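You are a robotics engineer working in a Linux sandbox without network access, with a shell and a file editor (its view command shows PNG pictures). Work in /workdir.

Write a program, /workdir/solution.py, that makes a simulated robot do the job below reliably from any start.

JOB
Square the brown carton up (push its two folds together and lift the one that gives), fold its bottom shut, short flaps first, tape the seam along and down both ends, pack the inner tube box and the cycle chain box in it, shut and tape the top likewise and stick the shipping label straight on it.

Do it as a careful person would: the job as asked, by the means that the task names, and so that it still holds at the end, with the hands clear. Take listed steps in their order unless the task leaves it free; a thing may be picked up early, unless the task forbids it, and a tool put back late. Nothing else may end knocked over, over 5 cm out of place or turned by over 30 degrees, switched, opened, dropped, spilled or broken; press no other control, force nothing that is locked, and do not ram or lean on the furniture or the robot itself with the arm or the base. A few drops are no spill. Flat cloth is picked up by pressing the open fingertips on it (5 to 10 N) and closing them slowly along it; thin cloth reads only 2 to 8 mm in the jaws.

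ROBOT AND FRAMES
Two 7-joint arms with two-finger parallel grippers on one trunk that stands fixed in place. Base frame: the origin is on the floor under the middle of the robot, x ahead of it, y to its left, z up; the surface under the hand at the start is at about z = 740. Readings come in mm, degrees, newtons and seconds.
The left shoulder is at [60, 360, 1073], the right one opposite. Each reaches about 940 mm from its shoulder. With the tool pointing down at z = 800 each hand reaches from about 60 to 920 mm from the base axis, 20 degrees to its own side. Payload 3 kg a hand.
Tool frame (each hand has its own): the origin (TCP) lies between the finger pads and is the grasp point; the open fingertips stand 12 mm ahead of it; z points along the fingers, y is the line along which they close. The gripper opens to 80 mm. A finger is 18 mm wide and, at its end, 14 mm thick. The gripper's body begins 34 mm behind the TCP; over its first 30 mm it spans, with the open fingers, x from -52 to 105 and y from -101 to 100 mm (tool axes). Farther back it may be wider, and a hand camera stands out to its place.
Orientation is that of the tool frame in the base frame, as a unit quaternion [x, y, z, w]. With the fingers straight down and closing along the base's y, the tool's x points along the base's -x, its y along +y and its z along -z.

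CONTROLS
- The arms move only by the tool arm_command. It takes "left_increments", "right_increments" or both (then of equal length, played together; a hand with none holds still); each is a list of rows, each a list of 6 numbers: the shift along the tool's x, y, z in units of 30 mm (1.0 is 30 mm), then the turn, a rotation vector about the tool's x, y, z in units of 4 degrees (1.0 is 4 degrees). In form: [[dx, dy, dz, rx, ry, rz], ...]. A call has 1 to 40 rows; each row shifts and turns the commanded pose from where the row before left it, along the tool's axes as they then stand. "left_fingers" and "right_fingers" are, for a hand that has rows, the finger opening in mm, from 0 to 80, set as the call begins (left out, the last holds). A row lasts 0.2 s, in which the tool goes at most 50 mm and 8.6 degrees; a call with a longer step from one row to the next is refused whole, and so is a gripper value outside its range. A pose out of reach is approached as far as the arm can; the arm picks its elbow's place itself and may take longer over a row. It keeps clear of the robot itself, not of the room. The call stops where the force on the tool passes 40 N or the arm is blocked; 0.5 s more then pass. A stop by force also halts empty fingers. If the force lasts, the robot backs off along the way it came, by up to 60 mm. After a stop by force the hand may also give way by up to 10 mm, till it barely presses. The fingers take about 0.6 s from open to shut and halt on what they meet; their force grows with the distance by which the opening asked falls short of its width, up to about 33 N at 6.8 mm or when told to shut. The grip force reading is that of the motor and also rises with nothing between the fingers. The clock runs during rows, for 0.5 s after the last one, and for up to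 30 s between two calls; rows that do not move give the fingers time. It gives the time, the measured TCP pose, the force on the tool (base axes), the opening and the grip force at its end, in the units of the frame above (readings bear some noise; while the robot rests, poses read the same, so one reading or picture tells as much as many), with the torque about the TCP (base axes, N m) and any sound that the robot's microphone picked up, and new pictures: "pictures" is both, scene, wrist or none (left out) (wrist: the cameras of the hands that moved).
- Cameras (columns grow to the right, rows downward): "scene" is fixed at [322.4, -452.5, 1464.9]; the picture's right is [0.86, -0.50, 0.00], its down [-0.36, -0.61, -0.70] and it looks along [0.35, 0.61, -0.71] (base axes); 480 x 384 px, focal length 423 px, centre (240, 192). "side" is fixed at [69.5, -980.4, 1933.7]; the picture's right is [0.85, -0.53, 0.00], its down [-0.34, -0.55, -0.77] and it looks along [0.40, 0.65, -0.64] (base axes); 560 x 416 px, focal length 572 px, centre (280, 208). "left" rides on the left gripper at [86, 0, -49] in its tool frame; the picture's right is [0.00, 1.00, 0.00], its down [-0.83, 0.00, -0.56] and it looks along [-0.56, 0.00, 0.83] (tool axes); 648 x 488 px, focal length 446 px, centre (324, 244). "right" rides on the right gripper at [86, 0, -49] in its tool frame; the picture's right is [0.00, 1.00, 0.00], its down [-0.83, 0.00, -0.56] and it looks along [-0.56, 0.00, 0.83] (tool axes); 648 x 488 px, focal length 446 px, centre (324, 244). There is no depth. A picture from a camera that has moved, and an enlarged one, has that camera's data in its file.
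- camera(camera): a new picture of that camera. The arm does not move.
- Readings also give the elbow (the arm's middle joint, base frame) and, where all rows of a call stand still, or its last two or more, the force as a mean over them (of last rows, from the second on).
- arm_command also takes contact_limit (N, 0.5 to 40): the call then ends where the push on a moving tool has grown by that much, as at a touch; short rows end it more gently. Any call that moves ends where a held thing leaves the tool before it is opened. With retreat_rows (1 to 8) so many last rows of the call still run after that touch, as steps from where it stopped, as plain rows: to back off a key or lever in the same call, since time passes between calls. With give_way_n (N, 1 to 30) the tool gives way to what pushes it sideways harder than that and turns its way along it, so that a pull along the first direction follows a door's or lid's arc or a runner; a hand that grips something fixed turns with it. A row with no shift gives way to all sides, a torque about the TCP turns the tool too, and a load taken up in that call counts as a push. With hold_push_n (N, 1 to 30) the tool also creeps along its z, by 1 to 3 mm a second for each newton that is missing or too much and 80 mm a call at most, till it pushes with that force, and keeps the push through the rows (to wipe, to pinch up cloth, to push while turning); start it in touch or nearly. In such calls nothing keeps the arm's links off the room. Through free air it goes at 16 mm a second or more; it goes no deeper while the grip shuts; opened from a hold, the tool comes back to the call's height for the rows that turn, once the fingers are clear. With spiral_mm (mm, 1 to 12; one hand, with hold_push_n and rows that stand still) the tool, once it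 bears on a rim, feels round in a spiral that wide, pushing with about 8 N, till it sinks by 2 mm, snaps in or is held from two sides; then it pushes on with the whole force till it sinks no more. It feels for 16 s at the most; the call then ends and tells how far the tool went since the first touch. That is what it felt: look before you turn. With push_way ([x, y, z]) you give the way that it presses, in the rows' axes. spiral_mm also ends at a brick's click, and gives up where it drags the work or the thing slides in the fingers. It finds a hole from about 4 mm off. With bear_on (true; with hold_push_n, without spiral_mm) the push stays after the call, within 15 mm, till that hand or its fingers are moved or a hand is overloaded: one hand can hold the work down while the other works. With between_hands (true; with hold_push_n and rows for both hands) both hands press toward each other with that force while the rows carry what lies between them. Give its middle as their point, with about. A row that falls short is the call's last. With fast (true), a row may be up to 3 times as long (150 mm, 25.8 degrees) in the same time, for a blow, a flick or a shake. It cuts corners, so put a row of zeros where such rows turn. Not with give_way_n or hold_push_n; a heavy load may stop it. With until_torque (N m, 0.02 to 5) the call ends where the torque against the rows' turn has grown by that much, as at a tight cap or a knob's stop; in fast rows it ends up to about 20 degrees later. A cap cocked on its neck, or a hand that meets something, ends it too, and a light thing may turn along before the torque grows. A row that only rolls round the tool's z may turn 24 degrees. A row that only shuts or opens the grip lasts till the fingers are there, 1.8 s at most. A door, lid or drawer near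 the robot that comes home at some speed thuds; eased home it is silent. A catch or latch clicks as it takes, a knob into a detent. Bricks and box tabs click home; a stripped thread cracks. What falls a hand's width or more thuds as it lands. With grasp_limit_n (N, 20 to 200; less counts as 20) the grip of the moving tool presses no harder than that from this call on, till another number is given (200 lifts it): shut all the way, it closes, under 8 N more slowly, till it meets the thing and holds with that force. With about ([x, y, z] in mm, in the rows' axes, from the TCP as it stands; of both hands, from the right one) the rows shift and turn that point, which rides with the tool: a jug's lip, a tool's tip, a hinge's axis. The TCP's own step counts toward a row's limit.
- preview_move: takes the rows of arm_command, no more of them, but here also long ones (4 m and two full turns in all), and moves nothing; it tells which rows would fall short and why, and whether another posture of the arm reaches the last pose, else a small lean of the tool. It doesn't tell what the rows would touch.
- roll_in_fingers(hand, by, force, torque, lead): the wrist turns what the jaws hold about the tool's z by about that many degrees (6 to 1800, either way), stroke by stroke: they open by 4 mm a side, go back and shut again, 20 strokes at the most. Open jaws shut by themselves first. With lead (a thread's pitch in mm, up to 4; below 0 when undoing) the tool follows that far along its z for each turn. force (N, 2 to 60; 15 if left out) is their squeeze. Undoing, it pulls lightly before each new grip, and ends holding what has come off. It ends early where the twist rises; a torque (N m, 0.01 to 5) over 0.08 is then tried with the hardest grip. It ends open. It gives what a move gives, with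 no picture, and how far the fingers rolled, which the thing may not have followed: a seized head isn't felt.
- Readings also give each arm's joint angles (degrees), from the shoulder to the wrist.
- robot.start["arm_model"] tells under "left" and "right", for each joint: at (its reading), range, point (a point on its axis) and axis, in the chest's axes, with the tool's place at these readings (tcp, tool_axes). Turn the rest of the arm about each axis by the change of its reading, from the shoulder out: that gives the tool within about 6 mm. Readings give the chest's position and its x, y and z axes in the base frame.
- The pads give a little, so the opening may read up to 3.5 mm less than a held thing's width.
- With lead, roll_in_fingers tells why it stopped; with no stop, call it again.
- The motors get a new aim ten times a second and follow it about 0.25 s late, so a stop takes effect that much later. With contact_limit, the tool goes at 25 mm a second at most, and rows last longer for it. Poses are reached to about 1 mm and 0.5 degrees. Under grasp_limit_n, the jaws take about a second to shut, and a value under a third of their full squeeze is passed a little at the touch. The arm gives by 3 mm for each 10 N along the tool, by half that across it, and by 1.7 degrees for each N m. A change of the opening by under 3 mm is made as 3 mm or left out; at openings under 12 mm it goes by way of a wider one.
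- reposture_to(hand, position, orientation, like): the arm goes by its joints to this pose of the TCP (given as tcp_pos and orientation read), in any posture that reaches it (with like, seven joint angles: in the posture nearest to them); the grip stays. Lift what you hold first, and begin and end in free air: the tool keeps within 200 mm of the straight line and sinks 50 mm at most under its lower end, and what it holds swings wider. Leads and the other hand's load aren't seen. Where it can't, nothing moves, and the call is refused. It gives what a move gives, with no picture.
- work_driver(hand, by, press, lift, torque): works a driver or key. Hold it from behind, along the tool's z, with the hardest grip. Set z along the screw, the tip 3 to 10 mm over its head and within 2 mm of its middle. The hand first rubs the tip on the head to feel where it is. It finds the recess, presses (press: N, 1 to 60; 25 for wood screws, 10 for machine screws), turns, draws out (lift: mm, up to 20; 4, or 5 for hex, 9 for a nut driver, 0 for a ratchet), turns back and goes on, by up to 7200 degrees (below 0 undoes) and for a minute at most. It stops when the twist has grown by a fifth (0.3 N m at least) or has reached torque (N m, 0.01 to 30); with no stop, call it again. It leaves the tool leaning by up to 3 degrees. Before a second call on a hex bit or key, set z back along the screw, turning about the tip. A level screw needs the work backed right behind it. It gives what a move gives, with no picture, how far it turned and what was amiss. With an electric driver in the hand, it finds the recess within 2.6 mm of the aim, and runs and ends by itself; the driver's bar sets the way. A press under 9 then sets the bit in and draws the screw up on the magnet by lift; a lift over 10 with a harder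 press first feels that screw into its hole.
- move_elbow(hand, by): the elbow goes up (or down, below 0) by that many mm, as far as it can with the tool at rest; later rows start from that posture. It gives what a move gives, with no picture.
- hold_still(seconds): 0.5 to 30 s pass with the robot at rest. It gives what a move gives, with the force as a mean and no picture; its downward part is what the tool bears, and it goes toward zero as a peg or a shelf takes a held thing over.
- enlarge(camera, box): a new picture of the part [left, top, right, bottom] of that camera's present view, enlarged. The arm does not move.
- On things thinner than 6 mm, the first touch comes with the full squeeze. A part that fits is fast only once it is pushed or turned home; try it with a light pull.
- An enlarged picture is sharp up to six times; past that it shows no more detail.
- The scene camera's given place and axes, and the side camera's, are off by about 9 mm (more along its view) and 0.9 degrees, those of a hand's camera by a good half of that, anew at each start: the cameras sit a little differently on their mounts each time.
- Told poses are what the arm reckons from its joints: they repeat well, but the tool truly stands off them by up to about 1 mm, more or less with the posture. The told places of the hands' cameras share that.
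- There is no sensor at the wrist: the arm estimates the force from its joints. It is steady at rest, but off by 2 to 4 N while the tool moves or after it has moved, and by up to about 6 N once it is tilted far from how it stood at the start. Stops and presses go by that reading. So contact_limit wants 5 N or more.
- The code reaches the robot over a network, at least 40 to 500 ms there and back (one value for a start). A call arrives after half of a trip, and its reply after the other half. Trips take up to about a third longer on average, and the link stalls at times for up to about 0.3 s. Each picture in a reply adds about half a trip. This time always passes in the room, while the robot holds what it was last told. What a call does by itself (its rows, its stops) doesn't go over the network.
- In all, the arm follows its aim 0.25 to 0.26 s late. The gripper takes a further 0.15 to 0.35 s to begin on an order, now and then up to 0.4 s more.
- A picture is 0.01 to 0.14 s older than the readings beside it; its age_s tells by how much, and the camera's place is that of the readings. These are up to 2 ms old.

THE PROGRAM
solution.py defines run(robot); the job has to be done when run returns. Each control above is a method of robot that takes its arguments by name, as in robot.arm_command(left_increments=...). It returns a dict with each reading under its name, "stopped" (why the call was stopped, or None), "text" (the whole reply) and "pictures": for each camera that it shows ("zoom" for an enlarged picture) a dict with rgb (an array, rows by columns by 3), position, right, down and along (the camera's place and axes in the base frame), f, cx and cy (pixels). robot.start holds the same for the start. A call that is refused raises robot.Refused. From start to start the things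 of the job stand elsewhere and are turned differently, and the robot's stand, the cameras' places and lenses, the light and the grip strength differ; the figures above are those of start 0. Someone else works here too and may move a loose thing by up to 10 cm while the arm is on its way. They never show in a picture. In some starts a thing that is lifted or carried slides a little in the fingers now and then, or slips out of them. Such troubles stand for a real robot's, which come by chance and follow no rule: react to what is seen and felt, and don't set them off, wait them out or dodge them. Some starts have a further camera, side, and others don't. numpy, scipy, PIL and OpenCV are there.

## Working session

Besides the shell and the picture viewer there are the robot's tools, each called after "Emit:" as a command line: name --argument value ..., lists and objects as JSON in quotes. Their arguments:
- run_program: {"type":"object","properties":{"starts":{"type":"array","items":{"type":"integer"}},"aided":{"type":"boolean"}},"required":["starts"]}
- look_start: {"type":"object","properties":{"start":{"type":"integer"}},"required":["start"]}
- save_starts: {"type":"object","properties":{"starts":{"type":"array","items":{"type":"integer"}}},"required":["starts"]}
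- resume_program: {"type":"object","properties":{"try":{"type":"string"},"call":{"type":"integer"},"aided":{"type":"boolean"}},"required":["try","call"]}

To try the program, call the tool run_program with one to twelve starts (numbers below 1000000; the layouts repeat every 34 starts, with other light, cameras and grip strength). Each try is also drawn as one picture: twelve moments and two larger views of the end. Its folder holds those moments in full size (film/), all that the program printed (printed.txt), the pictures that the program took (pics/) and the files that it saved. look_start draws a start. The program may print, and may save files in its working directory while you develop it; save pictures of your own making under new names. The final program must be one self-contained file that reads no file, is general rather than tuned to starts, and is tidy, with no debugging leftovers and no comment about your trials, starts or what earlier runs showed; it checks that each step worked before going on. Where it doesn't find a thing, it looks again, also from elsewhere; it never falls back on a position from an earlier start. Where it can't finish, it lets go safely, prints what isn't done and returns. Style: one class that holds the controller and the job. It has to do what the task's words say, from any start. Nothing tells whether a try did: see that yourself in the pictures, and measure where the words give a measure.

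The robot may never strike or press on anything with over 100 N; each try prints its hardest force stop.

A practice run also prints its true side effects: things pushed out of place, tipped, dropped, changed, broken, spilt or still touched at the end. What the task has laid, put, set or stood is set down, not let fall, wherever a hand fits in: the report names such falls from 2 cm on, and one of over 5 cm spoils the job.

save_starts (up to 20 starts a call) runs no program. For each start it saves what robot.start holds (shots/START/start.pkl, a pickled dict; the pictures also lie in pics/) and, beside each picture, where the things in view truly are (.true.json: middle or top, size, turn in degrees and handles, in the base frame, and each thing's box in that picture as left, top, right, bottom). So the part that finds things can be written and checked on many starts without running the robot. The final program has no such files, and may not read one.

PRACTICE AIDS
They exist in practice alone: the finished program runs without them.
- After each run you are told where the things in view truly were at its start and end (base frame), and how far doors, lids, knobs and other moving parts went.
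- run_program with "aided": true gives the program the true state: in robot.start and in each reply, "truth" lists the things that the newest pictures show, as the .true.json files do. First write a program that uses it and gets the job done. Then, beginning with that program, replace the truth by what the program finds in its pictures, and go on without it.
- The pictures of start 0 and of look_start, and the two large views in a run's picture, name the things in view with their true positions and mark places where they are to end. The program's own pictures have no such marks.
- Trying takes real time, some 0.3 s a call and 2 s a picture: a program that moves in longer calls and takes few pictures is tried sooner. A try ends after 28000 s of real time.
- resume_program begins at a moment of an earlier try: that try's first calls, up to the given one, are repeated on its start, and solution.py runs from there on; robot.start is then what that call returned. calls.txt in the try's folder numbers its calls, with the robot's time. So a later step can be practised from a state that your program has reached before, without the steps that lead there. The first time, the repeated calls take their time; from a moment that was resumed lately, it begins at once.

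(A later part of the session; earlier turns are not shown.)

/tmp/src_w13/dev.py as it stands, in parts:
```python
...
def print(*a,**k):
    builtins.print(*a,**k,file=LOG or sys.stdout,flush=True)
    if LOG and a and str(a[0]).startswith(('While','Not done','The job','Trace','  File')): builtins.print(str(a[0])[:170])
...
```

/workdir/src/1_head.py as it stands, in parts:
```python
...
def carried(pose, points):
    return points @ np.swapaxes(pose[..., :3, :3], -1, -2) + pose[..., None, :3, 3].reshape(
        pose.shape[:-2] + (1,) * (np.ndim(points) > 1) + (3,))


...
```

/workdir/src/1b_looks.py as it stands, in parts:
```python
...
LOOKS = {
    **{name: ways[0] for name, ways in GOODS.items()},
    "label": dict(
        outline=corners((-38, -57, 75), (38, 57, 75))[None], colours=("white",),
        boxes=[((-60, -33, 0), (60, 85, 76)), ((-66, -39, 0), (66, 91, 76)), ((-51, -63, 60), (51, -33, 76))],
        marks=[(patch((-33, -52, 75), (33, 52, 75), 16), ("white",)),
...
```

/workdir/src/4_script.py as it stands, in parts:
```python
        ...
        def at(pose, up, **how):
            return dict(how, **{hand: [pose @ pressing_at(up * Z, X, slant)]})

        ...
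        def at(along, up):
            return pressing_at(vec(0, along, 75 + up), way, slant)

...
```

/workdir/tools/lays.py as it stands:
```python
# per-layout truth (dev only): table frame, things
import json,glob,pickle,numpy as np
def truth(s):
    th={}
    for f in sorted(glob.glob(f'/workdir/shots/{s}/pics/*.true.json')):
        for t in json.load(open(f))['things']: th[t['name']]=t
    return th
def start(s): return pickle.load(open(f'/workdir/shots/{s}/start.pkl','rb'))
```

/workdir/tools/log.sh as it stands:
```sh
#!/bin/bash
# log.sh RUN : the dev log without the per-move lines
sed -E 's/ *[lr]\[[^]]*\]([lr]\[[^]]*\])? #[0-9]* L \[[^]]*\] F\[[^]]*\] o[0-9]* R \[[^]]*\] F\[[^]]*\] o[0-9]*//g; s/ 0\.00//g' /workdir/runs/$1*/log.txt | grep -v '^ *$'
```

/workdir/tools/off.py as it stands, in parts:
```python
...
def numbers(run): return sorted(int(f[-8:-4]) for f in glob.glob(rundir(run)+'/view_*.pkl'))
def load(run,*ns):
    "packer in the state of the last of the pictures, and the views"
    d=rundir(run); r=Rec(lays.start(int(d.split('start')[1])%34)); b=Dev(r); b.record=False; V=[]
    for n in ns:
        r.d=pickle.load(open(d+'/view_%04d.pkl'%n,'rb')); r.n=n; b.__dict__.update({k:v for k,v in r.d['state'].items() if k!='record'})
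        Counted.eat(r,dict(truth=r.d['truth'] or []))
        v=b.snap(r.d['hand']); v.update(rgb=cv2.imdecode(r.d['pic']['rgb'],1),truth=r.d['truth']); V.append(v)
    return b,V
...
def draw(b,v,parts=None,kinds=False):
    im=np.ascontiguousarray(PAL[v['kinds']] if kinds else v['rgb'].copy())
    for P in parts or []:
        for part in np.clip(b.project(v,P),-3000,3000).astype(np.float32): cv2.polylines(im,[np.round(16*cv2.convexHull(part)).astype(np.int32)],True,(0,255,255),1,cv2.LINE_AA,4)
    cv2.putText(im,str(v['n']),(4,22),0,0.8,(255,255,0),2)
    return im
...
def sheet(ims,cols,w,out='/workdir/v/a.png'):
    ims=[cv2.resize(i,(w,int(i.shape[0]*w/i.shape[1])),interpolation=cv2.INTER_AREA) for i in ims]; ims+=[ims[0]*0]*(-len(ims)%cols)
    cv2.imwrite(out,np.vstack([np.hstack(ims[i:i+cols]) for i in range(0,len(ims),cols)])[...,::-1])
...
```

Emit:
run_program --starts '[154,157,162,164,166,167,168,169]' --aided true

```text
start 154: the program ran to its end; ended at 1625 s after 845 calls; force stops 1, the hardest at 41 N; side effects: none; picture: runs/101_start154/film.png
truly, at the start (base frame, mm): brown carton middle [614.0, 124.0, 742.0], turned -87.0 degrees; inner tube box middle [635.0, 370.0, 764.0], turned 174.0 degrees; brown carton inside top [574.0, 122.0, 818.0], turned -87.0 degrees; cycle chain box middle [488.0, 465.0, 756.0], turned -65.0 degrees; shipping label middle [773.0, 378.0, 815.0], turned -78.0 degrees; brown carton back wall middle [622.0, -25.0, 751.0], turned to 178.0 degrees (shut 90.0, open 0.0); brown carton back top flap middle [706.0, -21.0, 751.0], turned to 0.0 degrees (shut 90.0, open 0.0); brown carton right wall middle [624.0, -61.0, 744.0], turned to 2.0 degrees (shut 90.0, open 0.0); brown carton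 right top flap middle [704.0, -56.0, 744.0], turned to -0.0 degrees (shut 90.0, open 0.0); brown carton back bottom flap middle [538.0, -30.0, 751.0], turned to 0.0 degrees (shut 90.0, open 0.0); brown carton right bottom flap middle [544.0, -65.0, 744.0], turned to -0.0 degrees (shut 90.0, open 0.0); brown carton front top flap middle [698.0, 129.0, 742.0], turned to 0.0 degrees (shut 90.0, open 0.0); red tape gun middle [652.0, -233.0, 769.0], turned 5.0 degrees; brown carton left wall middle [612.0, 160.0, 748.0], turned to 2.0 degrees (shut 90.0, open 0.0); brown carton front bottom flap middle [530.0, 120.0, 742.0], turned to 0.0 degrees (shut 90.0, open 0.0); brown carton left top flap middle [692.0, 164.0, 748.0], turned to 0.0 degrees (shut 90.0, open 0.0)
truly, at the end (base frame, mm): brown carton middle [573.0, 98.0, 787.0], turned -5.0 degrees; inner tube box middle [602.0, 16.0, 771.0], turned 85.0 degrees; brown carton inside top [566.0, 21.0, 748.0], turned -5.0 degrees; cycle chain box middle [533.0, 26.0, 763.0], turned 84.0 degrees; shipping label middle [549.0, 56.0, 835.0], turned -96.0 degrees; brown carton back top flap middle [557.0, -17.0, 833.0], turned to 90.2 degrees (shut 90.0, open 0.0); brown carton left top flap middle [490.0, 26.0, 829.0], turned to 90.0 degrees (shut 90.0, open 0.0); brown carton back wall middle [554.0, -55.0, 787.0], turned to 87.8 degrees (shut 90.0, open 0.0); brown carton front top flap middle [570.0, 60.0, 833.0], turned to 90.3 degrees (shut 90.0, open 0.0); brown carton left wall middle [452.0, 31.0, 787.0], turned to 92.2 degrees (shut 90.0, open 0.0); brown carton right top flap middle [637.0, 16.0, 829.0], turned to 90.0 degrees (shut 90.0, open 0.0); brown carton left bottom flap middle [490.0, 26.0, 745.0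], turned to 89.7 degrees (shut 90.0, open 0.0); brown carton back bottom flap middle [557.0, -17.0, 742.0], turned to 90.0 degrees (shut 90.0, open 0.0); brown carton right wall middle [675.0, 11.0, 787.0], turned to 92.2 degrees (shut 90.0, open 0.0); brown carton front bottom flap middle [570.0, 60.0, 742.0], turned to 90.0 degrees (shut 90.0, open 0.0); brown carton right bottom flap middle [637.0, 16.0, 745.0], turned to 89.7 degrees (shut 90.0, open 0.0)
truly, parts that move: brown carton back wall turns from 90 (shut) to 0 (open) degrees: 178 at the start, 45 to 178 on the way, 87.8 at the end; brown carton back top flap turns from 90 (shut) to 0 (open) degrees: 0 at the start, 0 to 90.3 on the way, 90.2 at the end; brown carton right wall turns from 90 (shut) to 0 (open) degrees: 2 at the start, 2 to 135 on the way, 92.2 at the end; brown carton right top flap turns from 90 (shut) to 0 (open) degrees: -0 at the start, -0 to 115.4 on the way, 90 at the end; brown carton back bottom flap turns from 90 (shut) to 0 (open) degrees: 0 at the start, -1.9 to 90.3 on the way, 90 at the end; brown carton right bottom flap turns from 90 (shut) to 0 (open) degrees: -0 at the start, -0 to 115.9 on the way, 89.7 at the end; brown carton front top flap turns from 90 (shut) to 0 (open) degrees: 0 at the start, -1.9 to 90.3 on the way, 90.3 at the end; brown carton left wall turns from 90 (shut) to 0 (open) degrees: 2 at the start, 2 to 135 on the way, 92.2 at the end
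While taping the bottom, a move fell short: stopped in row 7 (right hand): the force on the tool passed its limit at 41 N (the readings are from after the stop); the comm
While inspecting the bottom's tape, a stretch of the seam or of an end is bare; looking again.
The job is done.

start 157: the program ran to its end; ended at 1374 s after 687 calls; force stops 0; side effects: none; picture: runs/101_start157/film.png
truly, at the start (base frame, mm): brown carton middle [537.0, 171.0, 742.0], turned -75.0 degrees; inner tube box middle [528.0, 417.0, 764.0], turned 94.0 degrees; brown carton inside top [499.0, 161.0, 818.0], turned -75.0 degrees; cycle chain box middle [425.0, 420.0, 756.0], turned -98.0 degrees; shipping label middle [631.0, 433.0, 815.0], turned -75.0 degrees; brown carton back wall middle [575.0, 26.0, 751.0], turned to 178.0 degrees (shut 90.0, open 0.0); brown carton back bottom flap middle [494.0, 5.0, 751.0], turned to 0.0 degrees (shut 90.0, open 0.0); brown carton right bottom flap middle [506.0, -28.0, 744.0], turned to -0.0 degrees (shut 90.0, open 0.0); brown carton back top flap middle [656.0, 47.0, 751.0], turned to 0.0 degrees (shut 90.0, open 0.0); brown carton front bottom flap middle [456.0, 150.0, 742.0], turned to 0.0 degrees (shut 90.0, open 0.0); red tape gun middle [552.0, -183.0, 769.0], turned 5.0 degrees; brown carton left wall middle [528.0, 205.0, 748.0], turned to 2.0 degrees (shut 90.0, open 0.0); brown carton left bottom flap middle [451.0, 185.0, 748.0], turned to 0.0 degrees (shut 90.0, open 0.0); brown carton front top flap middle [618.0, 192.0, 742.0], turned to 0.0 degrees (shut 90.0, open 0.0); brown carton left top flap middle [605.0, 225.0, 748.0], turned to 0.0 degrees (shut 90.0, open 0.0); carton leaflet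 middle [843.0, 28.0, 873.0], turned -95.0 degrees
truly, at the end (base frame, mm): brown carton middle [498.0, 178.0, 787.0], turned -4.0 degrees; inner tube box middle [457.0, 106.0, 771.0], turned 86.0 degrees; brown carton inside top [492.0, 101.0, 748.0], turned -4.0 degrees; cycle chain box middle [521.0, 98.0, 763.0], turned 84.0 degrees; shipping label middle [470.0, 72.0, 835.0], turned -95.0 degrees; brown carton left top flap middle [416.0, 105.0, 829.0], turned to 89.9 degrees (shut 90.0, open 0.0); brown carton back top flap middle [484.0, 63.0, 833.0], turned to 90.2 degrees (shut 90.0, open 0.0); brown carton right top flap middle [563.0, 98.0, 829.0], turned to 89.9 degrees (shut 90.0, open 0.0); brown carton front top flap middle [495.0, 140.0, 833.0], turned to 90.2 degrees (shut 90.0, open 0.0); red tape gun middle [556.0, -185.0, 769.0], turned 4.0 degrees; brown carton back wall middle [481.0, 25.0, 787.0], turned to 87.8 degrees (shut 90.0, open 0.0); brown carton left wall middle [378.0, 110.0, 787.0], turned to 92.2 degrees (shut 90.0, open 0.0); brown carton right wall middle [601.0, 93.0, 787.0], turned to 92.2 degrees (shut 90.0, open 0.0); brown carton left bottom flap middle [416.0, 105.0, 745.0], turned to 89.7 degrees (shut 90.0, open 0.0); brown carton back bottom flap middle [484.0, 63.0, 742.0], turned to 90.0 degrees (shut 90.0, open 0.0); carton leaflet middle [843.0, 28.0, 873.0], turned -95.0 degrees
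truly, parts that move: brown carton back wall turns from 90 (shut) to 0 (open) degrees: 178 at the start, 45 to 178 on the way, 87.8 at the end; brown carton back bottom flap turns from 90 (shut) to 0 (open) degrees: 0 at the start, -1.7 to 90.3 on the way, 90 at the end; brown carton right bottom flap turns from 90 (shut) to 0 (open) degrees: -0 at the start, -0 to 116 on the way, 89.7 at the end; brown carton back top flap turns from 90 (shut) to 0 (open) degrees: 0 at the start, -0.7 to 90.3 on the way, 90.2 at the end; brown carton front bottom flap turns from 90 (shut) to 0 (open) degrees: 0 at the start, -0.4 to 90.3 on the way, 90 at the end; brown carton left wall turns from 90 (shut) to 0 (open) degrees: 2 at the start, 2 to 135 on the way, 92.2 at the end; brown carton left bottom flap turns from 90 (shut) to 0 (open) degrees: 0 at the start, 0 to 116.2 on the way, 89.7 at the end; brown carton front top flap turns from 90 (shut) to 0 (open) degrees: 0 at the start, -2 to 90.3 on the way, 90.2 at the end
The job is done.

start 162: the program ran to its end; ended at 1224 s after 587 calls; force stops 0; side effects: none; picture: runs/101_start162/film.png
truly, at the start (base frame, mm): brown carton middle [568.0, 232.0, 742.0], turned -74.0 degrees; inner tube box middle [628.0, 479.0, 764.0], turned 124.0 degrees; brown carton inside top [530.0, 221.0, 818.0], turned -74.0 degrees; cycle chain box middle [477.0, 423.0, 756.0], turned 95.0 degrees; shipping label middle [736.0, 394.0, 815.0], turned -91.0 degrees; brown carton back bottom flap middle [530.0, 65.0, 751.0], turned to 0.0 degrees (shut 90.0, open 0.0); brown carton right bottom flap middle [544.0, 32.0, 744.0], turned to -0.0 degrees (shut 90.0, open 0.0); brown carton back wall middle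 [611.0, 88.0, 751.0], turned to 178.0 degrees (shut 90.0, open 0.0); brown carton right wall middle [621.0, 55.0, 744.0], turned to 2.0 degrees (shut 90.0, open 0.0); brown carton front bottom flap middle [488.0, 209.0, 742.0], turned to 0.0 degrees (shut 90.0, open 0.0); brown carton left bottom flap middle [482.0, 243.0, 748.0], turned to 0.0 degrees (shut 90.0, open 0.0); brown carton back top flap middle [691.0, 112.0, 751.0], turned to 0.0 degrees (shut 90.0, open 0.0); brown carton left wall middle [558.0, 266.0, 748.0], turned to 2.0 degrees (shut 90.0, open 0.0); red tape gun middle [602.0, -183.0, 769.0], turned 5.0 degrees; brown carton front top flap middle [649.0, 256.0, 742.0], turned to 0.0 degrees (shut 90.0, open 0.0); brown carton left top flap middle [635.0, 288.0, 748.0], turned to 0.0 degrees (shut 90.0, open 0.0)
truly, at the end (base frame, mm): brown carton middle [573.0, 137.0, 787.0], turned -1.0 degrees; inner tube box middle [540.0, 62.0, 770.0], turned 87.0 degrees; brown carton inside top [572.0, 60.0, 748.0], turned -1.0 degrees; cycle chain box middle [602.0, 58.0, 763.0], turned 88.0 degrees; shipping label middle [550.0, 93.0, 835.0], turned -91.0 degrees; brown carton back top flap middle [565.0, 21.0, 833.0], turned to 90.2 degrees (shut 90.0, open 0.0); brown carton left top flap middle [495.0, 59.0, 829.0], turned to 89.9 degrees (shut 90.0, open 0.0); brown carton back wall middle [564.0, -17.0, 787.0], turned to 87.6 degrees (shut 90.0, open 0.0); brown carton right top flap middle [643.0, 60.0, 829.0], turned to 89.9 degrees (shut 90.0, open 0.0); brown carton front top flap middle [573.0, 98.0, 833.0], turned to 90.3 degrees (shut 90.0, open 0.0); red tape gun middle [607.0, -184.0, 769.0], turned 5.0 degrees; brown carton left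 wall middle [457.0, 61.0, 787.0], turned to 92.4 degrees (shut 90.0, open 0.0); brown carton right wall middle [681.0, 58.0, 787.0], turned to 92.4 degrees (shut 90.0, open 0.0); brown carton back bottom flap middle [565.0, 21.0, 742.0], turned to 90.0 degrees (shut 90.0, open 0.0); brown carton left bottom flap middle [495.0, 59.0, 745.0], turned to 89.7 degrees (shut 90.0, open 0.0); brown carton right bottom flap middle [643.0, 60.0, 745.0], turned to 89.7 degrees (shut 90.0, open 0.0)
truly, parts that move: brown carton back bottom flap turns from 90 (shut) to 0 (open) degrees: 0 at the start, -1.9 to 90.3 on the way, 90 at the end; brown carton right bottom flap turns from 90 (shut) to 0 (open) degrees: -0 at the start, -0 to 115.9 on the way, 89.7 at the end; brown carton back wall turns from 90 (shut) to 0 (open) degrees: 178 at the start, 45 to 178 on the way, 87.6 at the end; brown carton right wall turns from 90 (shut) to 0 (open) degrees: 2 at the start, 2 to 135 on the way, 92.4 at the end; brown carton front bottom flap turns from 90 (shut) to 0 (open) degrees: 0 at the start, -0.2 to 90.3 on the way, 90 at the end; brown carton left bottom flap turns from 90 (shut) to 0 (open) degrees: 0 at the start, 0 to 115.8 on the way, 89.7 at the end; brown carton back top flap turns from 90 (shut) to 0 (open) degrees: 0 at the start, -1.9 to 90.3 on the way, 90.2 at the end; brown carton left wall turns from 90 (shut) to 0 (open) degrees: 2 at the start, 2 to 135 on the way, 92.4 at the end
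The job is done.

start 164: the program ran to its end; ended at 1293 s after 680 calls; force stops 0; side effects: none; picture: runs/101_start164/film.png
truly, at the start (base frame, mm): brown carton middle [736.0, 147.0, 742.0], turned -105.0 degrees; inner tube box middle [535.0, 336.0, 764.0], turned 93.0 degrees; brown carton inside top [697.0, 157.0, 818.0], turned -105.0 degrees; cycle chain box middle [522.0, 199.0, 756.0], turned 101.0 degrees; shipping label middle [735.0, 429.0, 815.0], turned -117.0 degrees; brown carton back bottom flap middle [615.0, 24.0, 751.0], turned to 0.0 degrees (shut 90.0, open 0.0); brown carton back wall middle [696.0, 2.0, 751.0], turned to 178.0 degrees (shut 90.0, open 0.0); brown carton right bottom flap middle [609.0, -10.0, 744.0], turned to -0.0 degrees (shut 90.0, open 0.0); brown carton back top flap middle [777.0, -20.0, 751.0], turned to 0.0 degrees (shut 90.0, open 0.0); red tape gun middle [652.0, -183.0, 769.0], turned 5.0 degrees; brown carton front bottom flap middle [655.0, 169.0, 742.0], turned to 0.0 degrees (shut 90.0, open 0.0); label feeder middle [758.0, 418.0, 777.0], turned -117.0 degrees; brown carton left bottom flap middle [668.0, 202.0, 748.0], turned to 0.0 degrees (shut 90.0, open 0.0); brown carton left wall middle [745.0, 180.0, 748.0], turned to 2.0 degrees (shut 90.0, open 0.0); brown carton front top flap middle [816.0, 124.0, 742.0], turned to 0.0 degrees (shut 90.0, open 0.0); brown carton left top flap middle [822.0, 159.0, 748.0], turned to 0.0 degrees (shut 90.0, open 0.0)
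truly, at the end (base frame, mm): brown carton middle [569.0, -51.0, 787.0], turned 174.0 degrees; inner tube box middle [542.0, 26.0, 771.0], turned -97.0 degrees; brown carton inside top [578.0, 25.0, 748.0], turned 174.0 degrees; cycle chain box middle [607.0, 20.0, 762.0], turned 81.0 degrees; shipping label middle [559.0, -1.0, 835.0], turned -93.0 degrees; brown carton right top flap middle [508.0, 31.0, 829.0], turned to 89.9 degrees (shut 90.0, open 0.0); brown carton front top flap middle [574.0, -13.0, 833.0], turned to 90.2 degrees (shut 90.0, open 0.0); brown carton back top flap middle [588.0, 63.0, 833.0], turned to 90.2 degrees (shut 90.0, open 0.0); brown carton right wall middle [470.0, 37.0, 787.0], turned to 92.3 degrees (shut 90.0, open 0.0); brown carton left top flap middle [654.0, 18.0, 829.0], turned to 89.9 degrees (shut 90.0, open 0.0); red tape gun middle [656.0, -182.0, 769.0], turned 5.0 degrees; brown carton back wall middle [593.0, 101.0, 787.0], turned to 87.7 degrees (shut 90.0, open 0.0); brown carton front bottom flap middle [574.0, -13.0, 742.0], turned to 90.0 degrees (shut 90.0, open 0.0); brown carton left wall middle [692.0, 12.0, 787.0], turned to 92.3 degrees (shut 90.0, open 0.0); brown carton back bottom flap middle [588.0, 63.0, 742.0], turned to 90.0 degrees (shut 90.0, open 0.0); hub cone middle [638.0, -365.0, 747.0], turned -90.0 degrees
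truly, parts that move: brown carton back bottom flap turns from 90 (shut) to 0 (open) degrees: 0 at the start, -1.8 to 90.3 on the way, 90 at the end; brown carton back wall turns from 90 (shut) to 0 (open) degrees: 178 at the start, 45 to 178 on the way, 87.7 at the end; brown carton right bottom flap turns from 90 (shut) to 0 (open) degrees: -0 at the start, -0 to 115.9 on the way, 89.7 at the end; brown carton back top flap turns from 90 (shut) to 0 (open) degrees: 0 at the start, -2.4 to 90.3 on the way, 90.2 at the end; brown carton front bottom flap turns from 90 (shut) to 0 (open) degrees: 0 at the start, -0.5 to 90.3 on the way, 90 at the end; brown carton left bottom flap turns from 90 (shut) to 0 (open) degrees: 0 at the start, 0 to 115.7 on the way, 89.7 at the end; brown carton left wall turns from 90 (shut) to 0 (open) degrees: 2 at the start, 2 to 135 on the way, 92.3 at the end; brown carton front top flap turns from 90 (shut) to 0 (open) degrees: 0 at the start, -0.3 to 90.3 on the way, 90.2 at the end
While taking the label, a move fell short: stopped in row 5 (left hand): the held thing left the tool; the commanded pose is now the measured one; looking again.
The job is done.

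start 166: the program ran to its end; ended at 2063 s after 1062 calls; force stops 0; side effects: none; picture: runs/101_start166/film.png
truly, at the start (base frame, mm): inner tube box middle [439.0, 306.0, 764.0], turned -70.0 degrees; brown carton inside top [374.0, 70.0, 818.0], turned -17.0 degrees; cycle chain box middle [299.0, 311.0, 756.0], turned 38.0 degrees; shipping label middle [539.0, 393.0, 815.0], turned -92.0 degrees; carton leaflet middle [783.0, 69.0, 873.0], turned -93.0 degrees; brown carton back wall middle [529.0, 64.0, 751.0], turned to 178.0 degrees (shut 90.0, open 0.0); brown carton back bottom flap middle [504.0, -17.0, 751.0], turned to 0.0 degrees (shut 90.0, open 0.0); brown carton back top flap middle [553.0, 144.0, 751.0], turned to 0.0 degrees (shut 90.0, open 0.0); brown carton front bottom flap middle [361.0, 27.0, 742.0], turned to 0.0 degrees (shut 90.0, open 0.0); brown carton front top flap middle [410.0, 188.0, 742.0], turned to 0.0 degrees (shut 90.0, open 0.0); brown carton left wall middle [352.0, 118.0, 748.0], turned to 2.0 degrees (shut 90.0, open 0.0); brown carton left bottom flap middle [328.0, 41.0, 748.0], turned to 0.0 degrees (shut 90.0, open 0.0); label feeder middle [565.0, 392.0, 777.0], turned -92.0 degrees; brown carton left top flap middle [375.0, 194.0, 748.0], turned to 0.0 degrees (shut 90.0, open 0.0); red tape gun middle [452.0, -233.0, 769.0], turned 5.0 degrees
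truly, at the end (base frame, mm): brown carton middle [374.0, 12.0, 787.0], turned 140.0 degrees; inner tube box middle [448.0, 51.0, 770.0], turned -125.0 degrees; brown carton inside top [423.0, 71.0, 748.0], turned 140.0 degrees; cycle chain box middle [401.0, 87.0, 763.0], turned -129.0 degrees; shipping label middle [394.0, 53.0, 835.0], turned -130.0 degrees; brown carton right top flap middle [368.0, 115.0, 829.0], turned to 89.9 degrees (shut 90.0, open 0.0); brown carton front top flap middle [399.0, 41.0, 833.0], turned to 90.2 degrees (shut 90.0, open 0.0); brown carton back top flap middle [453.0, 96.0, 833.0], turned to 90.2 degrees (shut 90.0, open 0.0); brown carton right wall middle [340.0, 141.0, 787.0], turned to 92.1 degrees (shut 90.0, open 0.0); brown carton left top flap middle [483.0, 23.0, 829.0], turned to 89.9 degrees (shut 90.0, open 0.0); brown carton back wall middle [477.0, 126.0, 787.0], turned to 87.9 degrees (shut 90.0, open 0.0); brown carton left wall middle [511.0, -3.0, 787.0], turned to 92.1 degrees (shut 90.0, open 0.0); brown carton front bottom flap middle [399.0, 41.0, 742.0], turned to 90.0 degrees (shut 90.0, open 0.0); brown carton back bottom flap middle [453.0, 96.0, 742.0], turned to 90.0 degrees (shut 90.0, open 0.0); brown carton left bottom flap middle [483.0, 23.0, 745.0], turned to 89.7 degrees (shut 90.0, open 0.0); red tape gun middle [456.0, -230.0, 769.0], turned 5.0 degrees
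truly, parts that move: brown carton back wall turns from 90 (shut) to 0 (open) degrees: 178 at the start, 45 to 178 on the way, 87.9 at the end; brown carton back bottom flap turns from 90 (shut) to 0 (open) degrees: 0 at the start, -2.2 to 90.3 on the way, 90 at the end; brown carton back top flap turns from 90 (shut) to 0 (open) degrees: 0 at the start, -2 to 90.3 on the way, 90.2 at the end; brown carton front bottom flap turns from 90 (shut) to 0 (open) degrees: 0 at the start, -0.5 to 90.3 on the way, 90 at the end; brown carton front top flap turns from 90 (shut) to 0 (open) degrees: 0 at the start, -0.1 to 90.3 on the way, 90.2 at the end; brown carton left wall turns from 90 (shut) to 0 (open) degrees: 2 at the start, 2 to 135 on the way, 92.1 at the end; brown carton left bottom flap turns from 90 (shut) to 0 (open) degrees: 0 at the start, 0 to 115.6 on the way, 89.7 at the end; brown carton left top flap turns from 90 (shut) to 0 (open) degrees: 0 at the start, 0 to 115 on the way, 89.9 at the end
While packing the inner tube box, the inner tube box is not found; looking again.
While packing the inner tube box, the inner tube box is not found; looking again.
While packing the cycle chain box, a move fell short: out of reach; looking again.
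While packing the inner tube box, the inner tube box is not found; looking again.
While packing the inner tube box, the inner tube box is not found; looking again.
While taking the label, a move fell short: stopped in row 17 (left hand): the held thing left the tool; the commanded pose is now the measured one; looking again.
The job is done.

start 167: the program ran to its end; ended at 1362 s after 680 calls; force stops 0; side effects: none; picture: runs/101_start167/film.png
truly, at the start (base frame, mm): brown carton middle [571.0, 148.0, 742.0], turned -124.0 degrees; inner tube box middle [556.0, 364.0, 764.0], turned 81.0 degrees; brown carton inside top [538.0, 170.0, 818.0], turned -124.0 degrees; cycle chain box middle [431.0, 392.0, 756.0], turned 80.0 degrees; shipping label middle [661.0, 419.0, 815.0], turned -85.0 degrees; brown carton back top flap middle [556.0, -23.0, 751.0], turned to 0.0 degrees (shut 90.0, open 0.0); brown carton back wall middle [487.0, 24.0, 751.0], turned to 178.0 degrees (shut 90.0, open 0.0); brown carton right top flap middle [533.0, -50.0, 744.0], turned to -0.0 degrees (shut 90.0, open 0.0); brown carton right wall middle [467.0, -5.0, 744.0], turned to 2.0 degrees (shut 90.0, open 0.0); brown carton back bottom flap middle [417.0, 72.0, 751.0], turned to 0.0 degrees (shut 90.0, open 0.0); brown carton right bottom flap middle [401.0, 40.0, 744.0], turned to -0.0 degrees (shut 90.0, open 0.0); brown carton front top flap middle [640.0, 101.0, 742.0], turned to 0.0 degrees (shut 90.0, open 0.0); red tape gun middle [552.0, -233.0, 769.0], turned 5.0 degrees; brown carton left top flap middle [657.0, 132.0, 748.0], turned to 0.0 degrees (shut 90.0, open 0.0); brown carton left wall middle [591.0, 177.0, 748.0], turned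 to 2.0 degrees (shut 90.0, open 0.0); brown carton front bottom flap middle [502.0, 195.0, 742.0], turned to 0.0 degrees (shut 90.0, open 0.0)
truly, at the end (base frame, mm): brown carton middle [446.0, 48.0, 787.0], turned 29.0 degrees; inner tube box middle [448.0, -40.0, 771.0], turned 119.0 degrees; brown carton inside top [483.0, -20.0, 748.0], turned 29.0 degrees; cycle chain box middle [515.0, -4.0, 763.0], turned 118.0 degrees; shipping label middle [448.0, -1.0, 835.0], turned -62.0 degrees; brown carton right top flap middle [544.0, 16.0, 829.0], turned to 90.0 degrees (shut 90.0, open 0.0); brown carton back top flap middle [496.0, -56.0, 833.0], turned to 90.2 degrees (shut 90.0, open 0.0); brown carton right wall middle [579.0, 33.0, 787.0], turned to 92.4 degrees (shut 90.0, open 0.0); brown carton left top flap middle [417.0, -58.0, 829.0], turned to 90.0 degrees (shut 90.0, open 0.0); brown carton front top flap middle [465.0, 14.0, 833.0], turned to 90.3 degrees (shut 90.0, open 0.0); brown carton left wall middle [383.0, -75.0, 787.0], turned to 92.4 degrees (shut 90.0, open 0.0); brown carton back wall middle [515.0, -90.0, 787.0], turned to 87.6 degrees (shut 90.0, open 0.0); carton leaflet middle [844.0, 106.0, 873.0], turned -76.0 degrees; brown carton right bottom flap middle [544.0, 16.0, 745.0], turned to 89.7 degrees (shut 90.0, open 0.0); brown carton back bottom flap middle [496.0, -56.0, 742.0], turned to 90.0 degrees (shut 90.0, open 0.0); brown carton left bottom flap middle [417.0, -58.0, 745.0], turned to 89.7 degrees (shut 90.0, open 0.0)
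truly, parts that move: brown carton back top flap turns from 90 (shut) to 0 (open) degrees: 0 at the start, -2 to 90.3 on the way, 90.2 at the end; brown carton back wall turns from 90 (shut) to 0 (open) degrees: 178 at the start, 45 to 178 on the way, 87.6 at the end; brown carton right top flap turns from 90 (shut) to 0 (open) degrees: -0 at the start, -0 to 116.1 on the way, 90 at the end; brown carton right wall turns from 90 (shut) to 0 (open) degrees: 2 at the start, 2 to 135 on the way, 92.4 at the end; brown carton back bottom flap turns from 90 (shut) to 0 (open) degrees: 0 at the start, -2.3 to 90.3 on the way, 90 at the end; brown carton right bottom flap turns from 90 (shut) to 0 (open) degrees: -0 at the start, -0 to 116 on the way, 89.7 at the end; brown carton front top flap turns from 90 (shut) to 0 (open) degrees: 0 at the start, -0.8 to 90.3 on the way, 90.3 at the end; brown carton left top flap turns from 90 (shut) to 0 (open) degrees: 0 at the start, 0 to 115.5 on the way, 90 at the end
While taping the bottom, a move fell short: stopped in row 13 (right hand): the held thing left the tool; the commanded pose is now the measured one; looking again.
The job is done.

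start 168: the program ran to its end; ended at 1655 s after 663 calls; force stops 0; side effects: none; picture: runs/101_start168/film.png
truly, at the start (base frame, mm): brown carton middle [673.0, 117.0, 742.0], turned -99.0 degrees; inner tube box middle [667.0, 395.0, 764.0], turned -140.0 degrees; brown carton inside top [634.0, 123.0, 818.0], turned -99.0 degrees; cycle chain box middle [559.0, 425.0, 756.0], turned -83.0 degrees; shipping label middle [803.0, 425.0, 815.0], turned -116.0 degrees; brown carton back bottom flap middle [567.0, -18.0, 751.0], turned to 0.0 degrees (shut 90.0, open 0.0); brown carton right bottom flap middle [565.0, -54.0, 744.0], turned to -0.0 degrees (shut 90.0, open 0.0); brown carton back wall middle [650.0, -31.0, 751.0], turned to 178.0 degrees (shut 90.0, open 0.0); brown carton right wall middle [644.0, -66.0, 744.0], turned to 2.0 degrees (shut 90.0, open 0.0); brown carton front bottom flap middle [590.0, 130.0, 742.0], turned to 0.0 degrees (shut 90.0, open 0.0); brown carton left bottom flap middle [599.0, 164.0, 748.0], turned to 0.0 degrees (shut 90.0, open 0.0); brown carton back top flap middle [732.0, -44.0, 751.0], turned to 0.0 degrees (shut 90.0, open 0.0); brown carton right top flap middle [723.0, -78.0, 744.0], turned to -0.0 degrees (shut 90.0, open 0.0); brown carton left wall middle [678.0, 151.0, 748.0], turned to 2.0 degrees (shut 90.0, open 0.0)
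truly, at the end (base frame, mm): brown carton middle [681.0, 121.0, 787.0], turned -41.0 degrees; inner tube box middle [644.0, 53.0, 769.0], turned -131.0 degrees; brown carton inside top [631.0, 63.0, 748.0], turned -41.0 degrees; cycle chain box middle [588.0, 99.0, 774.0], turned -131.0 degrees; shipping label middle [598.0, 51.0, 835.0], turned -130.0 degrees; brown carton left top flap middle [578.0, 110.0, 829.0], turned to 89.9 degrees (shut 90.0, open 0.0); brown carton back top flap middle [610.0, 30.0, 833.0], turned to 90.2 degrees (shut 90.0, open 0.0); brown carton left wall middle [548.0, 133.0, 787.0], turned to 87.7 degrees (shut 90.0, open 0.0); brown carton back wall middle [585.0, 1.0, 787.0], turned to 92.3 degrees (shut 90.0, open 0.0); brown carton right top flap middle [688.0, 12.0, 829.0], turned to 89.9 degrees (shut 90.0, open 0.0); brown carton front top flap middle [656.0, 92.0, 833.0], turned to 90.2 degrees (shut 90.0, open 0.0); brown carton left bottom flap middle [578.0, 110.0, 745.0], turned to 89.7 degrees (shut 90.0, open 0.0); brown carton right wall middle [718.0, -12.0, 787.0], turned to 87.7 degrees (shut 90.0, open 0.0); brown carton back bottom flap middle [610.0, 30.0, 742.0], turned to 90.0 degrees (shut 90.0, open 0.0); red tape gun middle [706.0, -232.0, 769.0], turned 5.0 degrees; brown carton right bottom flap middle [688.0, 12.0, 745.0], turned to 89.7 degrees (shut 90.0, open 0.0)
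truly, parts that move: brown carton back bottom flap turns from 90 (shut) to 0 (open) degrees: 0 at the start, -1.9 to 90.3 on the way, 90 at the end; brown carton right bottom flap turns from 90 (shut) to 0 (open) degrees: -0 at the start, -0 to 116 on the way, 89.7 at the end; brown carton back wall turns from 90 (shut) to 0 (open) degrees: 178 at the start, 45 to 178 on the way, 92.3 at the end; brown carton right wall turns from 90 (shut) to 0 (open) degrees: 2 at the start, 2 to 135 on the way, 87.7 at the end; brown carton front bottom flap turns from 90 (shut) to 0 (open) degrees: 0 at the start, -0.1 to 90.3 on the way, 90 at the end; brown carton left bottom flap turns from 90 (shut) to 0 (open) degrees: 0 at the start, 0 to 115.6 on the way, 89.7 at the end; brown carton back top flap turns from 90 (shut) to 0 (open) degrees: 0 at the start, -1.9 to 90.3 on the way, 90.2 at the end; brown carton right top flap turns from 90 (shut) to 0 (open) degrees: -0 at the start, -0 to 116.2 on the way, 89.9 at the end
The job is done.

start 169: the program ran to its end; ended at 1318 s after 620 calls; force stops 0; side effects: none; picture: runs/101_start169/film.png
truly, at the start (base frame, mm): brown carton middle [719.0, 217.0, 742.0], turned -83.0 degrees; inner tube box middle [614.0, 410.0, 764.0], turned 92.0 degrees; brown carton inside top [680.0, 213.0, 818.0], turned -83.0 degrees; cycle chain box middle [491.0, 400.0, 756.0], turned 58.0 degrees; shipping label middle [712.0, 504.0, 815.0], turned -90.0 degrees; brown carton back bottom flap middle [654.0, 58.0, 751.0], turned to 0.0 degrees (shut 90.0, open 0.0); brown carton right bottom flap middle [663.0, 24.0, 744.0], turned to -0.0 degrees (shut 90.0, open 0.0); label feeder middle [738.0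, 504.0, 777.0], turned -90.0 degrees; brown carton back wall middle [738.0, 69.0, 751.0], turned to 178.0 degrees (shut 90.0, open 0.0); brown carton left bottom flap middle [636.0, 243.0, 748.0], turned to 0.0 degrees (shut 90.0, open 0.0); brown carton right wall middle [742.0, 34.0, 744.0], turned to 2.0 degrees (shut 90.0, open 0.0); red tape gun middle [652.0, -183.0, 769.0], turned 5.0 degrees; brown carton front bottom flap middle [636.0, 207.0, 742.0], turned to 0.0 degrees (shut 90.0, open 0.0); brown carton left wall middle [715.0, 252.0, 748.0], turned to 2.0 degrees (shut 90.0, open 0.0); brown carton back top flap middle [821.0, 79.0, 751.0], turned to 0.0 degrees (shut 90.0, open 0.0); brown carton right top flap middle [821.0, 43.0, 744.0], turned to -0.0 degrees (shut 90.0, open 0.0)
truly, at the end (base frame, mm): brown carton middle [572.0, 175.0, 787.0], turned -1.0 degrees; inner tube box middle [526.0, 101.0, 771.0], turned 88.0 degrees; brown carton inside top [571.0, 99.0, 748.0], turned -1.0 degrees; cycle chain box middle [600.0, 97.0, 763.0], turned 90.0 degrees; shipping label middle [548.0, 68.0, 835.0], turned -91.0 degrees; brown carton front top flap middle [572.0, 137.0, 833.0], turned to 90.2 degrees (shut 90.0, open 0.0); brown carton left top flap middle [494.0, 98.0, 829.0], turned to 89.9 degrees (shut 90.0, open 0.0); brown carton back top flap middle [564.0, 60.0, 833.0], turned to 90.2 degrees (shut 90.0, open 0.0); brown carton right top flap middle [642.0, 99.0, 829.0], turned to 89.9 degrees (shut 90.0, open 0.0); brown carton back wall middle [564.0, 22.0, 787.0], turned to 87.6 degrees (shut 90.0, open 0.0); red tape gun middle [658.0, -185.0, 769.0], turned 1.0 degrees; brown carton left wall middle [456.0, 100.0, 787.0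], turned to 92.4 degrees (shut 90.0, open 0.0); brown carton right wall middle [680.0, 97.0, 787.0], turned to 92.4 degrees (shut 90.0, open 0.0); brown carton front bottom flap middle [572.0, 137.0, 742.0], turned to 90.0 degrees (shut 90.0, open 0.0); brown carton left bottom flap middle [494.0, 98.0, 745.0], turned to 89.7 degrees (shut 90.0, open 0.0); brown carton right bottom flap middle [642.0, 99.0, 745.0], turned to 89.7 degrees (shut 90.0, open 0.0)
truly, parts that move: brown carton back bottom flap turns from 90 (shut) to 0 (open) degrees: 0 at the start, -1.9 to 90.3 on the way, 90 at the end; brown carton right bottom flap turns from 90 (shut) to 0 (open) degrees: -0 at the start, -0 to 115.6 on the way, 89.7 at the end; brown carton back wall turns from 90 (shut) to 0 (open) degrees: 178 at the start, 45 to 178 on the way, 87.6 at the end; brown carton left bottom flap turns from 90 (shut) to 0 (open) degrees: 0 at the start, 0 to 115.8 on the way, 89.7 at the end; brown carton right wall turns from 90 (shut) to 0 (open) degrees: 2 at the start, 2 to 135 on the way, 92.4 at the end; brown carton front bottom flap turns from 90 (shut) to 0 (open) degrees: 0 at the start, -0.4 to 90.3 on the way, 90 at the end; brown carton left wall turns from 90 (shut) to 0 (open) degrees: 2 at the start, 2 to 135 on the way, 92.4 at the end; brown carton back top flap turns from 90 (shut) to 0 (open) degrees: 0 at the start, -7.9 to 90.3 on the way, 90.2 at the end
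While packing the cycle chain box, a move fell short: stopped in row 5 (left hand): the held thing left the tool; the commanded pose is now the measured one; looking agai
The job is done.
```

```bash
cd /workdir; tools/log.sh 101_start154 | grep -A16 "== taping the bottom" | cut -c1-520 | sed -n 4,24p; echo; tools/log.sh 101_start166 | sed -n '/packing the inner/,$p' | cut -c1-300 | grep -v "^    C q" | head -60
```

```text
== taping the bottom #168 t406 cpu103
<tape  [3.1 2.6] 0.2>  take the tape gun: 0/1 score 20 #177 {121/122}(h 3.2)  tape the seam: 0/9 score 14 #202 (gun [-1.7 -0.3 -0.3])(h 2.9){279/311}[l 17.1>17.1 +0mm o-1.6](rip1)[r 5.3>5.3 +0mm o+0.0](rip1)(rip1)(rip2 snap1)[r 31.5>11.4 -10mm o-1.6](rip1 snap1)   !stop #218 L [532  65 923] F[-4  1  2] o70 R [ 704   32 1106] F[2 0 4] o34
[] [ 14.9  10.6  16.9 133.4 -18.2  25.6  37.1] [-28.2  46.8  65.7  98.6  81.7  36.4  58.8]
(rip1)(snap1)  put the tape gun back: 0/1 score 19 #238 {50/123}While taping the bottom, a move fell short: stopped in row 7 (right hand): the force on the tool passed its limit at 41 N (the readings are from after the stop); the commanded pose is now the measured one; looking again.
<tape  [4.3 0.9] 0.5>
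    C q0.96 standing (561,63|80.5) sh 92 [85 81 84 83]  err [ 0.3 -2.4  0.5] lw=92 rw=92 #251
== putting the tape gun back #251 t533 cpu106
<tape  [1.4 0.9] 1.4><tape  [ 1.4 -1. ] -0.4>  take the tape gun: 0/1 score 19 #269 {123/124}(h 3.2)  put the tape gun back: 0/1 score 20 #279 {122/123}
    C q0.94 standing (560,62|80.2) sh 92 [76 84 83 79]  err [ 0.6 -1.4  0.5] lw=92 rw=92 #291
== taping the bottom #291 t594 cpu108
<tape  [2.  0.2] 0.5>  take the tape gun: 0/1 score 20 #302 {121/122}(h 2.7)  tape the seam: 3/9 score 13 #327 (gun [-0.7 -0.1 -0.8])(h 2.5){190/226}[l 15.3>19.4 +2mm o+0.0](rip1)[r 5.3>5.3 +0mm o+0.4](rip1)(rip1)(rip1)[r 10.4>10.4 +0mm o+0.0](rip1)(rip6)(rip1)[l 26.4>26.4 +0mm o+0.0](rip1)[r 4.5>5.0 +2mm o+0.0](rip2)(snap1)  put the tape gun back: 0/1 score 18 #369 {123/123}
    C q0.92 standing (562,63|80.3) sh 92 [77 85 83 90]  err [-0.1 -1.4  0.5] lw=92 rw=92 #381
== inspecting the bottom's tape #381 t752 cpu112
 0.11/0.07 -0.03/0.14 0.43/-0.06 0.02/0.16 0.08/-0.00While inspecting the bottom's tape, a stretch of the seam or of an end is bare; looking again.
    C q0.95 standing (562,62|80.5) sh 92 [81 80 83 90]  err [-0.3 -0.6  0.5] lw=92 rw=92 #391
== taping the bottom #391 t764 cpu113
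<tape  [1.8 0.2] 0.1>  take the tape gun: 0/1 score 19 #403 {124/124}(h 3.5)  tape the seam: 0/9 score 14 #428 (gun [-0.6 -0.4  0.4])(h 3.4){189/216}[l 15.2>19.8 +2mm o+0.0](rip1)[r 5.7>5.7 +0mm o+0.0](rip1)(rip1)(rip1)[r 10.6>10.6 +0mm o+0.0](rip1)(rip6)(rip1)[l 29.1>24.8 -2mm o+0.0](rip1)[r 4.2>5.2 +3mm o+0.0](rip2)(snap1)  put the tape gun back: 0/1 score 18 #471 {124/124}
    C q0.93 standing (562,64|80.6) sh 92 [85 84 85 90]  err [ 0.1 -1.7  0.5] lw=92 rw=92 #484
== inspecting the bottom's tape #484 t928 cpu117
 0.15/0.03 -0.13/0.22 -0.34/0.48 -0.32/0.53 0.18/0.04 0.29/0.04 0.42/-0.09 0.39/-0.09 0.43/-0.11 0.48/-0.10 0.80/-0.19 0.71/-0.19
    C q0.87 standing (562,64|80.2) sh 92 [90 90 90 90]  err [ 0.4 -1.8  0.5] lw=92 rw=92 #497

== packing the inner tube box #354 t841 cpu259
<inner tube box?><inner tube box?><inner tube box?><inner tube box?>While packing the inner tube box, the inner tube box is not found; looking again.
== packing the inner tube box #395 t903 cpu263
<inner [-1.  -0.9] -0.1>  drag the inner tube box: 61/112 score 12 #408 {98/109}[l 4.7>7.8 +1mm o+0.3]
== packing the inner tube box #424 t951 cpu270
<inner tube box?><inner tube box?><inner tube box?><inner tube box?>While packing the inner tube box, the inner tube box is not found; looking again.
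== packing the inner tube box #472 t1020 cpu274
<inner [-0.4 -1.3] -0.1>  drag the inner tube box: 7/48 score 12 #485 {102/110}[r 2.9>7.1 +3mm o+0.3]
== packing the inner tube box #504 t1072 cpu278
<inner [-0.3 -2.2] -0.9>
== packing the cycle chain box #521 t1097 cpu280
<cycle [-0.4  1.2] -0.2>  pack the cycle chain box: 8/14 score 7 #531 {79/97}   !stop #537 L [ 281  300 1270] F[1 0 0] o12 R [315 325 970] F[ 1 -2 -2] o53
['right hand out of reach, approached as far as the arm can: row 11 (row 11: the arm would meet the other arm; short by 10.0 mm and 0.0 degrees)'] [-23.4 -61.3  17.1 133.5  15.7 106.3 -10.6] [  26.1   69.5   79.5   73.3  -67.3   86.3 -121.4]
While packing the cycle chain box, a move fell short: out of reach; looking again.
== packing the cycle chain box #551 t1166 cpu282
<cycle [-0.8  1.7] 0.6>  pack the cycle chain box: 1/8 score 6 #573 {79/97}(thud1)
== packing the inner tube box #596 t1256 cpu285
<inner tube box?><inner tube box?><inner tube box?><inner tube box?>While packing the inner tube box, the inner tube box is not found; looking again.
== packing the inner tube box #654 t1350 cpu289
<inner tube box?><inner tube box?><inner tube box?><inner tube box?>While packing the inner tube box, the inner tube box is not found; looking again.
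== packing the inner tube box #700 t1414 cpu293
<inner [-0.5 -2.8] -1.6>  pack the inner tube box: 0/15 score 1 #713 {93/120}
== folding the top's short flaps #732 t1471 cpu295
  fold the short flaps: 0/1 score 6 #735 {152/159}{142/146}
== folding the top's long flaps #750 t1510 cpu296
  fold the long flaps: 2/4 score 11 #752 {219/220}{156/160}
== taping the top #785 t1596 cpu298
  turn the carton: 19/30 score 14 #788 {121/124}{101/101}
== taping the top #806 t1650 cpu316
<tape  [0.6 1.8] 0.5>  take the tape gun: 0/1 score 18 #815 {128/129}(h 3.3)  tape the seam: 0/9 score 6 #849 (gun [-0.1  0.2 -0.7])(h 3.3){275/286}[l 29.7>16.8 -4mm o-1.1](rip1)[r 4.4>4.4 +0mm o+0.5](rip1)(rip1)(rip1)[r 12.6>12.6 +0mm o+0.0](rip1)(rip6)(rip1)[l 23.4>23.4 +0mm o+0.2](rip1)[r 6.2>6.2
== inspecting the top's tape #911 t1828 cpu320
 0.17/0.03 -0.02/0.14 -0.19/0.34 -0.12/0.27 0.46/-0.07 0.44/-0.06 0.60/-0.13 0.59/-0.13 0.50/-0.09 0.54/-0.12 0.67/-0.17 0.63/-0.15
== taking the label #925 t1849 cpu321
<label [ 0.3 -0.9] -0.3>  turn the carton: 4/12 score 6 #936 {108/108}{112/112}   !stop #945 L [295  81 834] F[-4 -1 -1] o36 R [557  53 836] F[ 1 -5  3] o36
[] [-32.4 -57.7  96.9 154.8  81.1  59.1   2. ] [ -13.4   62.5   64.6  100.5  -64.7   62.7 -110.1]
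While taking the label, a move fell short: stopped in row 17 (left hand): the held thing left the tool; the commanded pose is now the measured one; looking again.
== taking the label #955 t1923 cpu341
<label [ 0.1 -1. ] -0.1>  take the label: 3/56 score 4 #964 {41/61}  carry the label over: 3/4 score 3 #973 
== sticking the label on #982 t1973 cpu344
  carry the label over: 3/4 score 3 #983 
    TWIST 2.1 [ 1.5 -2.5  3.9] sag [21.3] share 0.35 #989
  carry the label over: 3/4 score 3 #990 {68/68}  hold the label down: 2/4 score 5 #996 [l 9.7>9.7 +0mm o+0.0]== pressing the label down #1004 t2009 cpu344
  press the label down: 5/8 score 19 #1014 [r 4.7>12.6 +3mm o+0.6][r 9.3>9.3 +0mm o+0.6][r 12.1>12.1 +0mm o+0.6][r 10.6>10.6 +0mm o+0.6][r 10.7>10.7 +0mm o+0.6]LABEL 0.0 [-32.2  15.4  20. ] -130.0
The job is done.
```

```bash
cd /workdir; python3 - <<'E'
import sys; sys.path.insert(0,'/workdir/tools')
from off import *
ns=[n for n in numbers('101_start166') if 354<n<402]; print(ns)
ims=[]
for n in ns:
    b,V=load('101_start166',n); ims.append(draw(b,V[0],[carried(b.at['inner tube box'],LOOKS['inner tube box']['outline'])]))
sheet(ims,5,324)
E
```

```text
[358, 360, 364, 366, 370, 372, 376, 378, 387, 389, 393, 395, 398, 401]
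```

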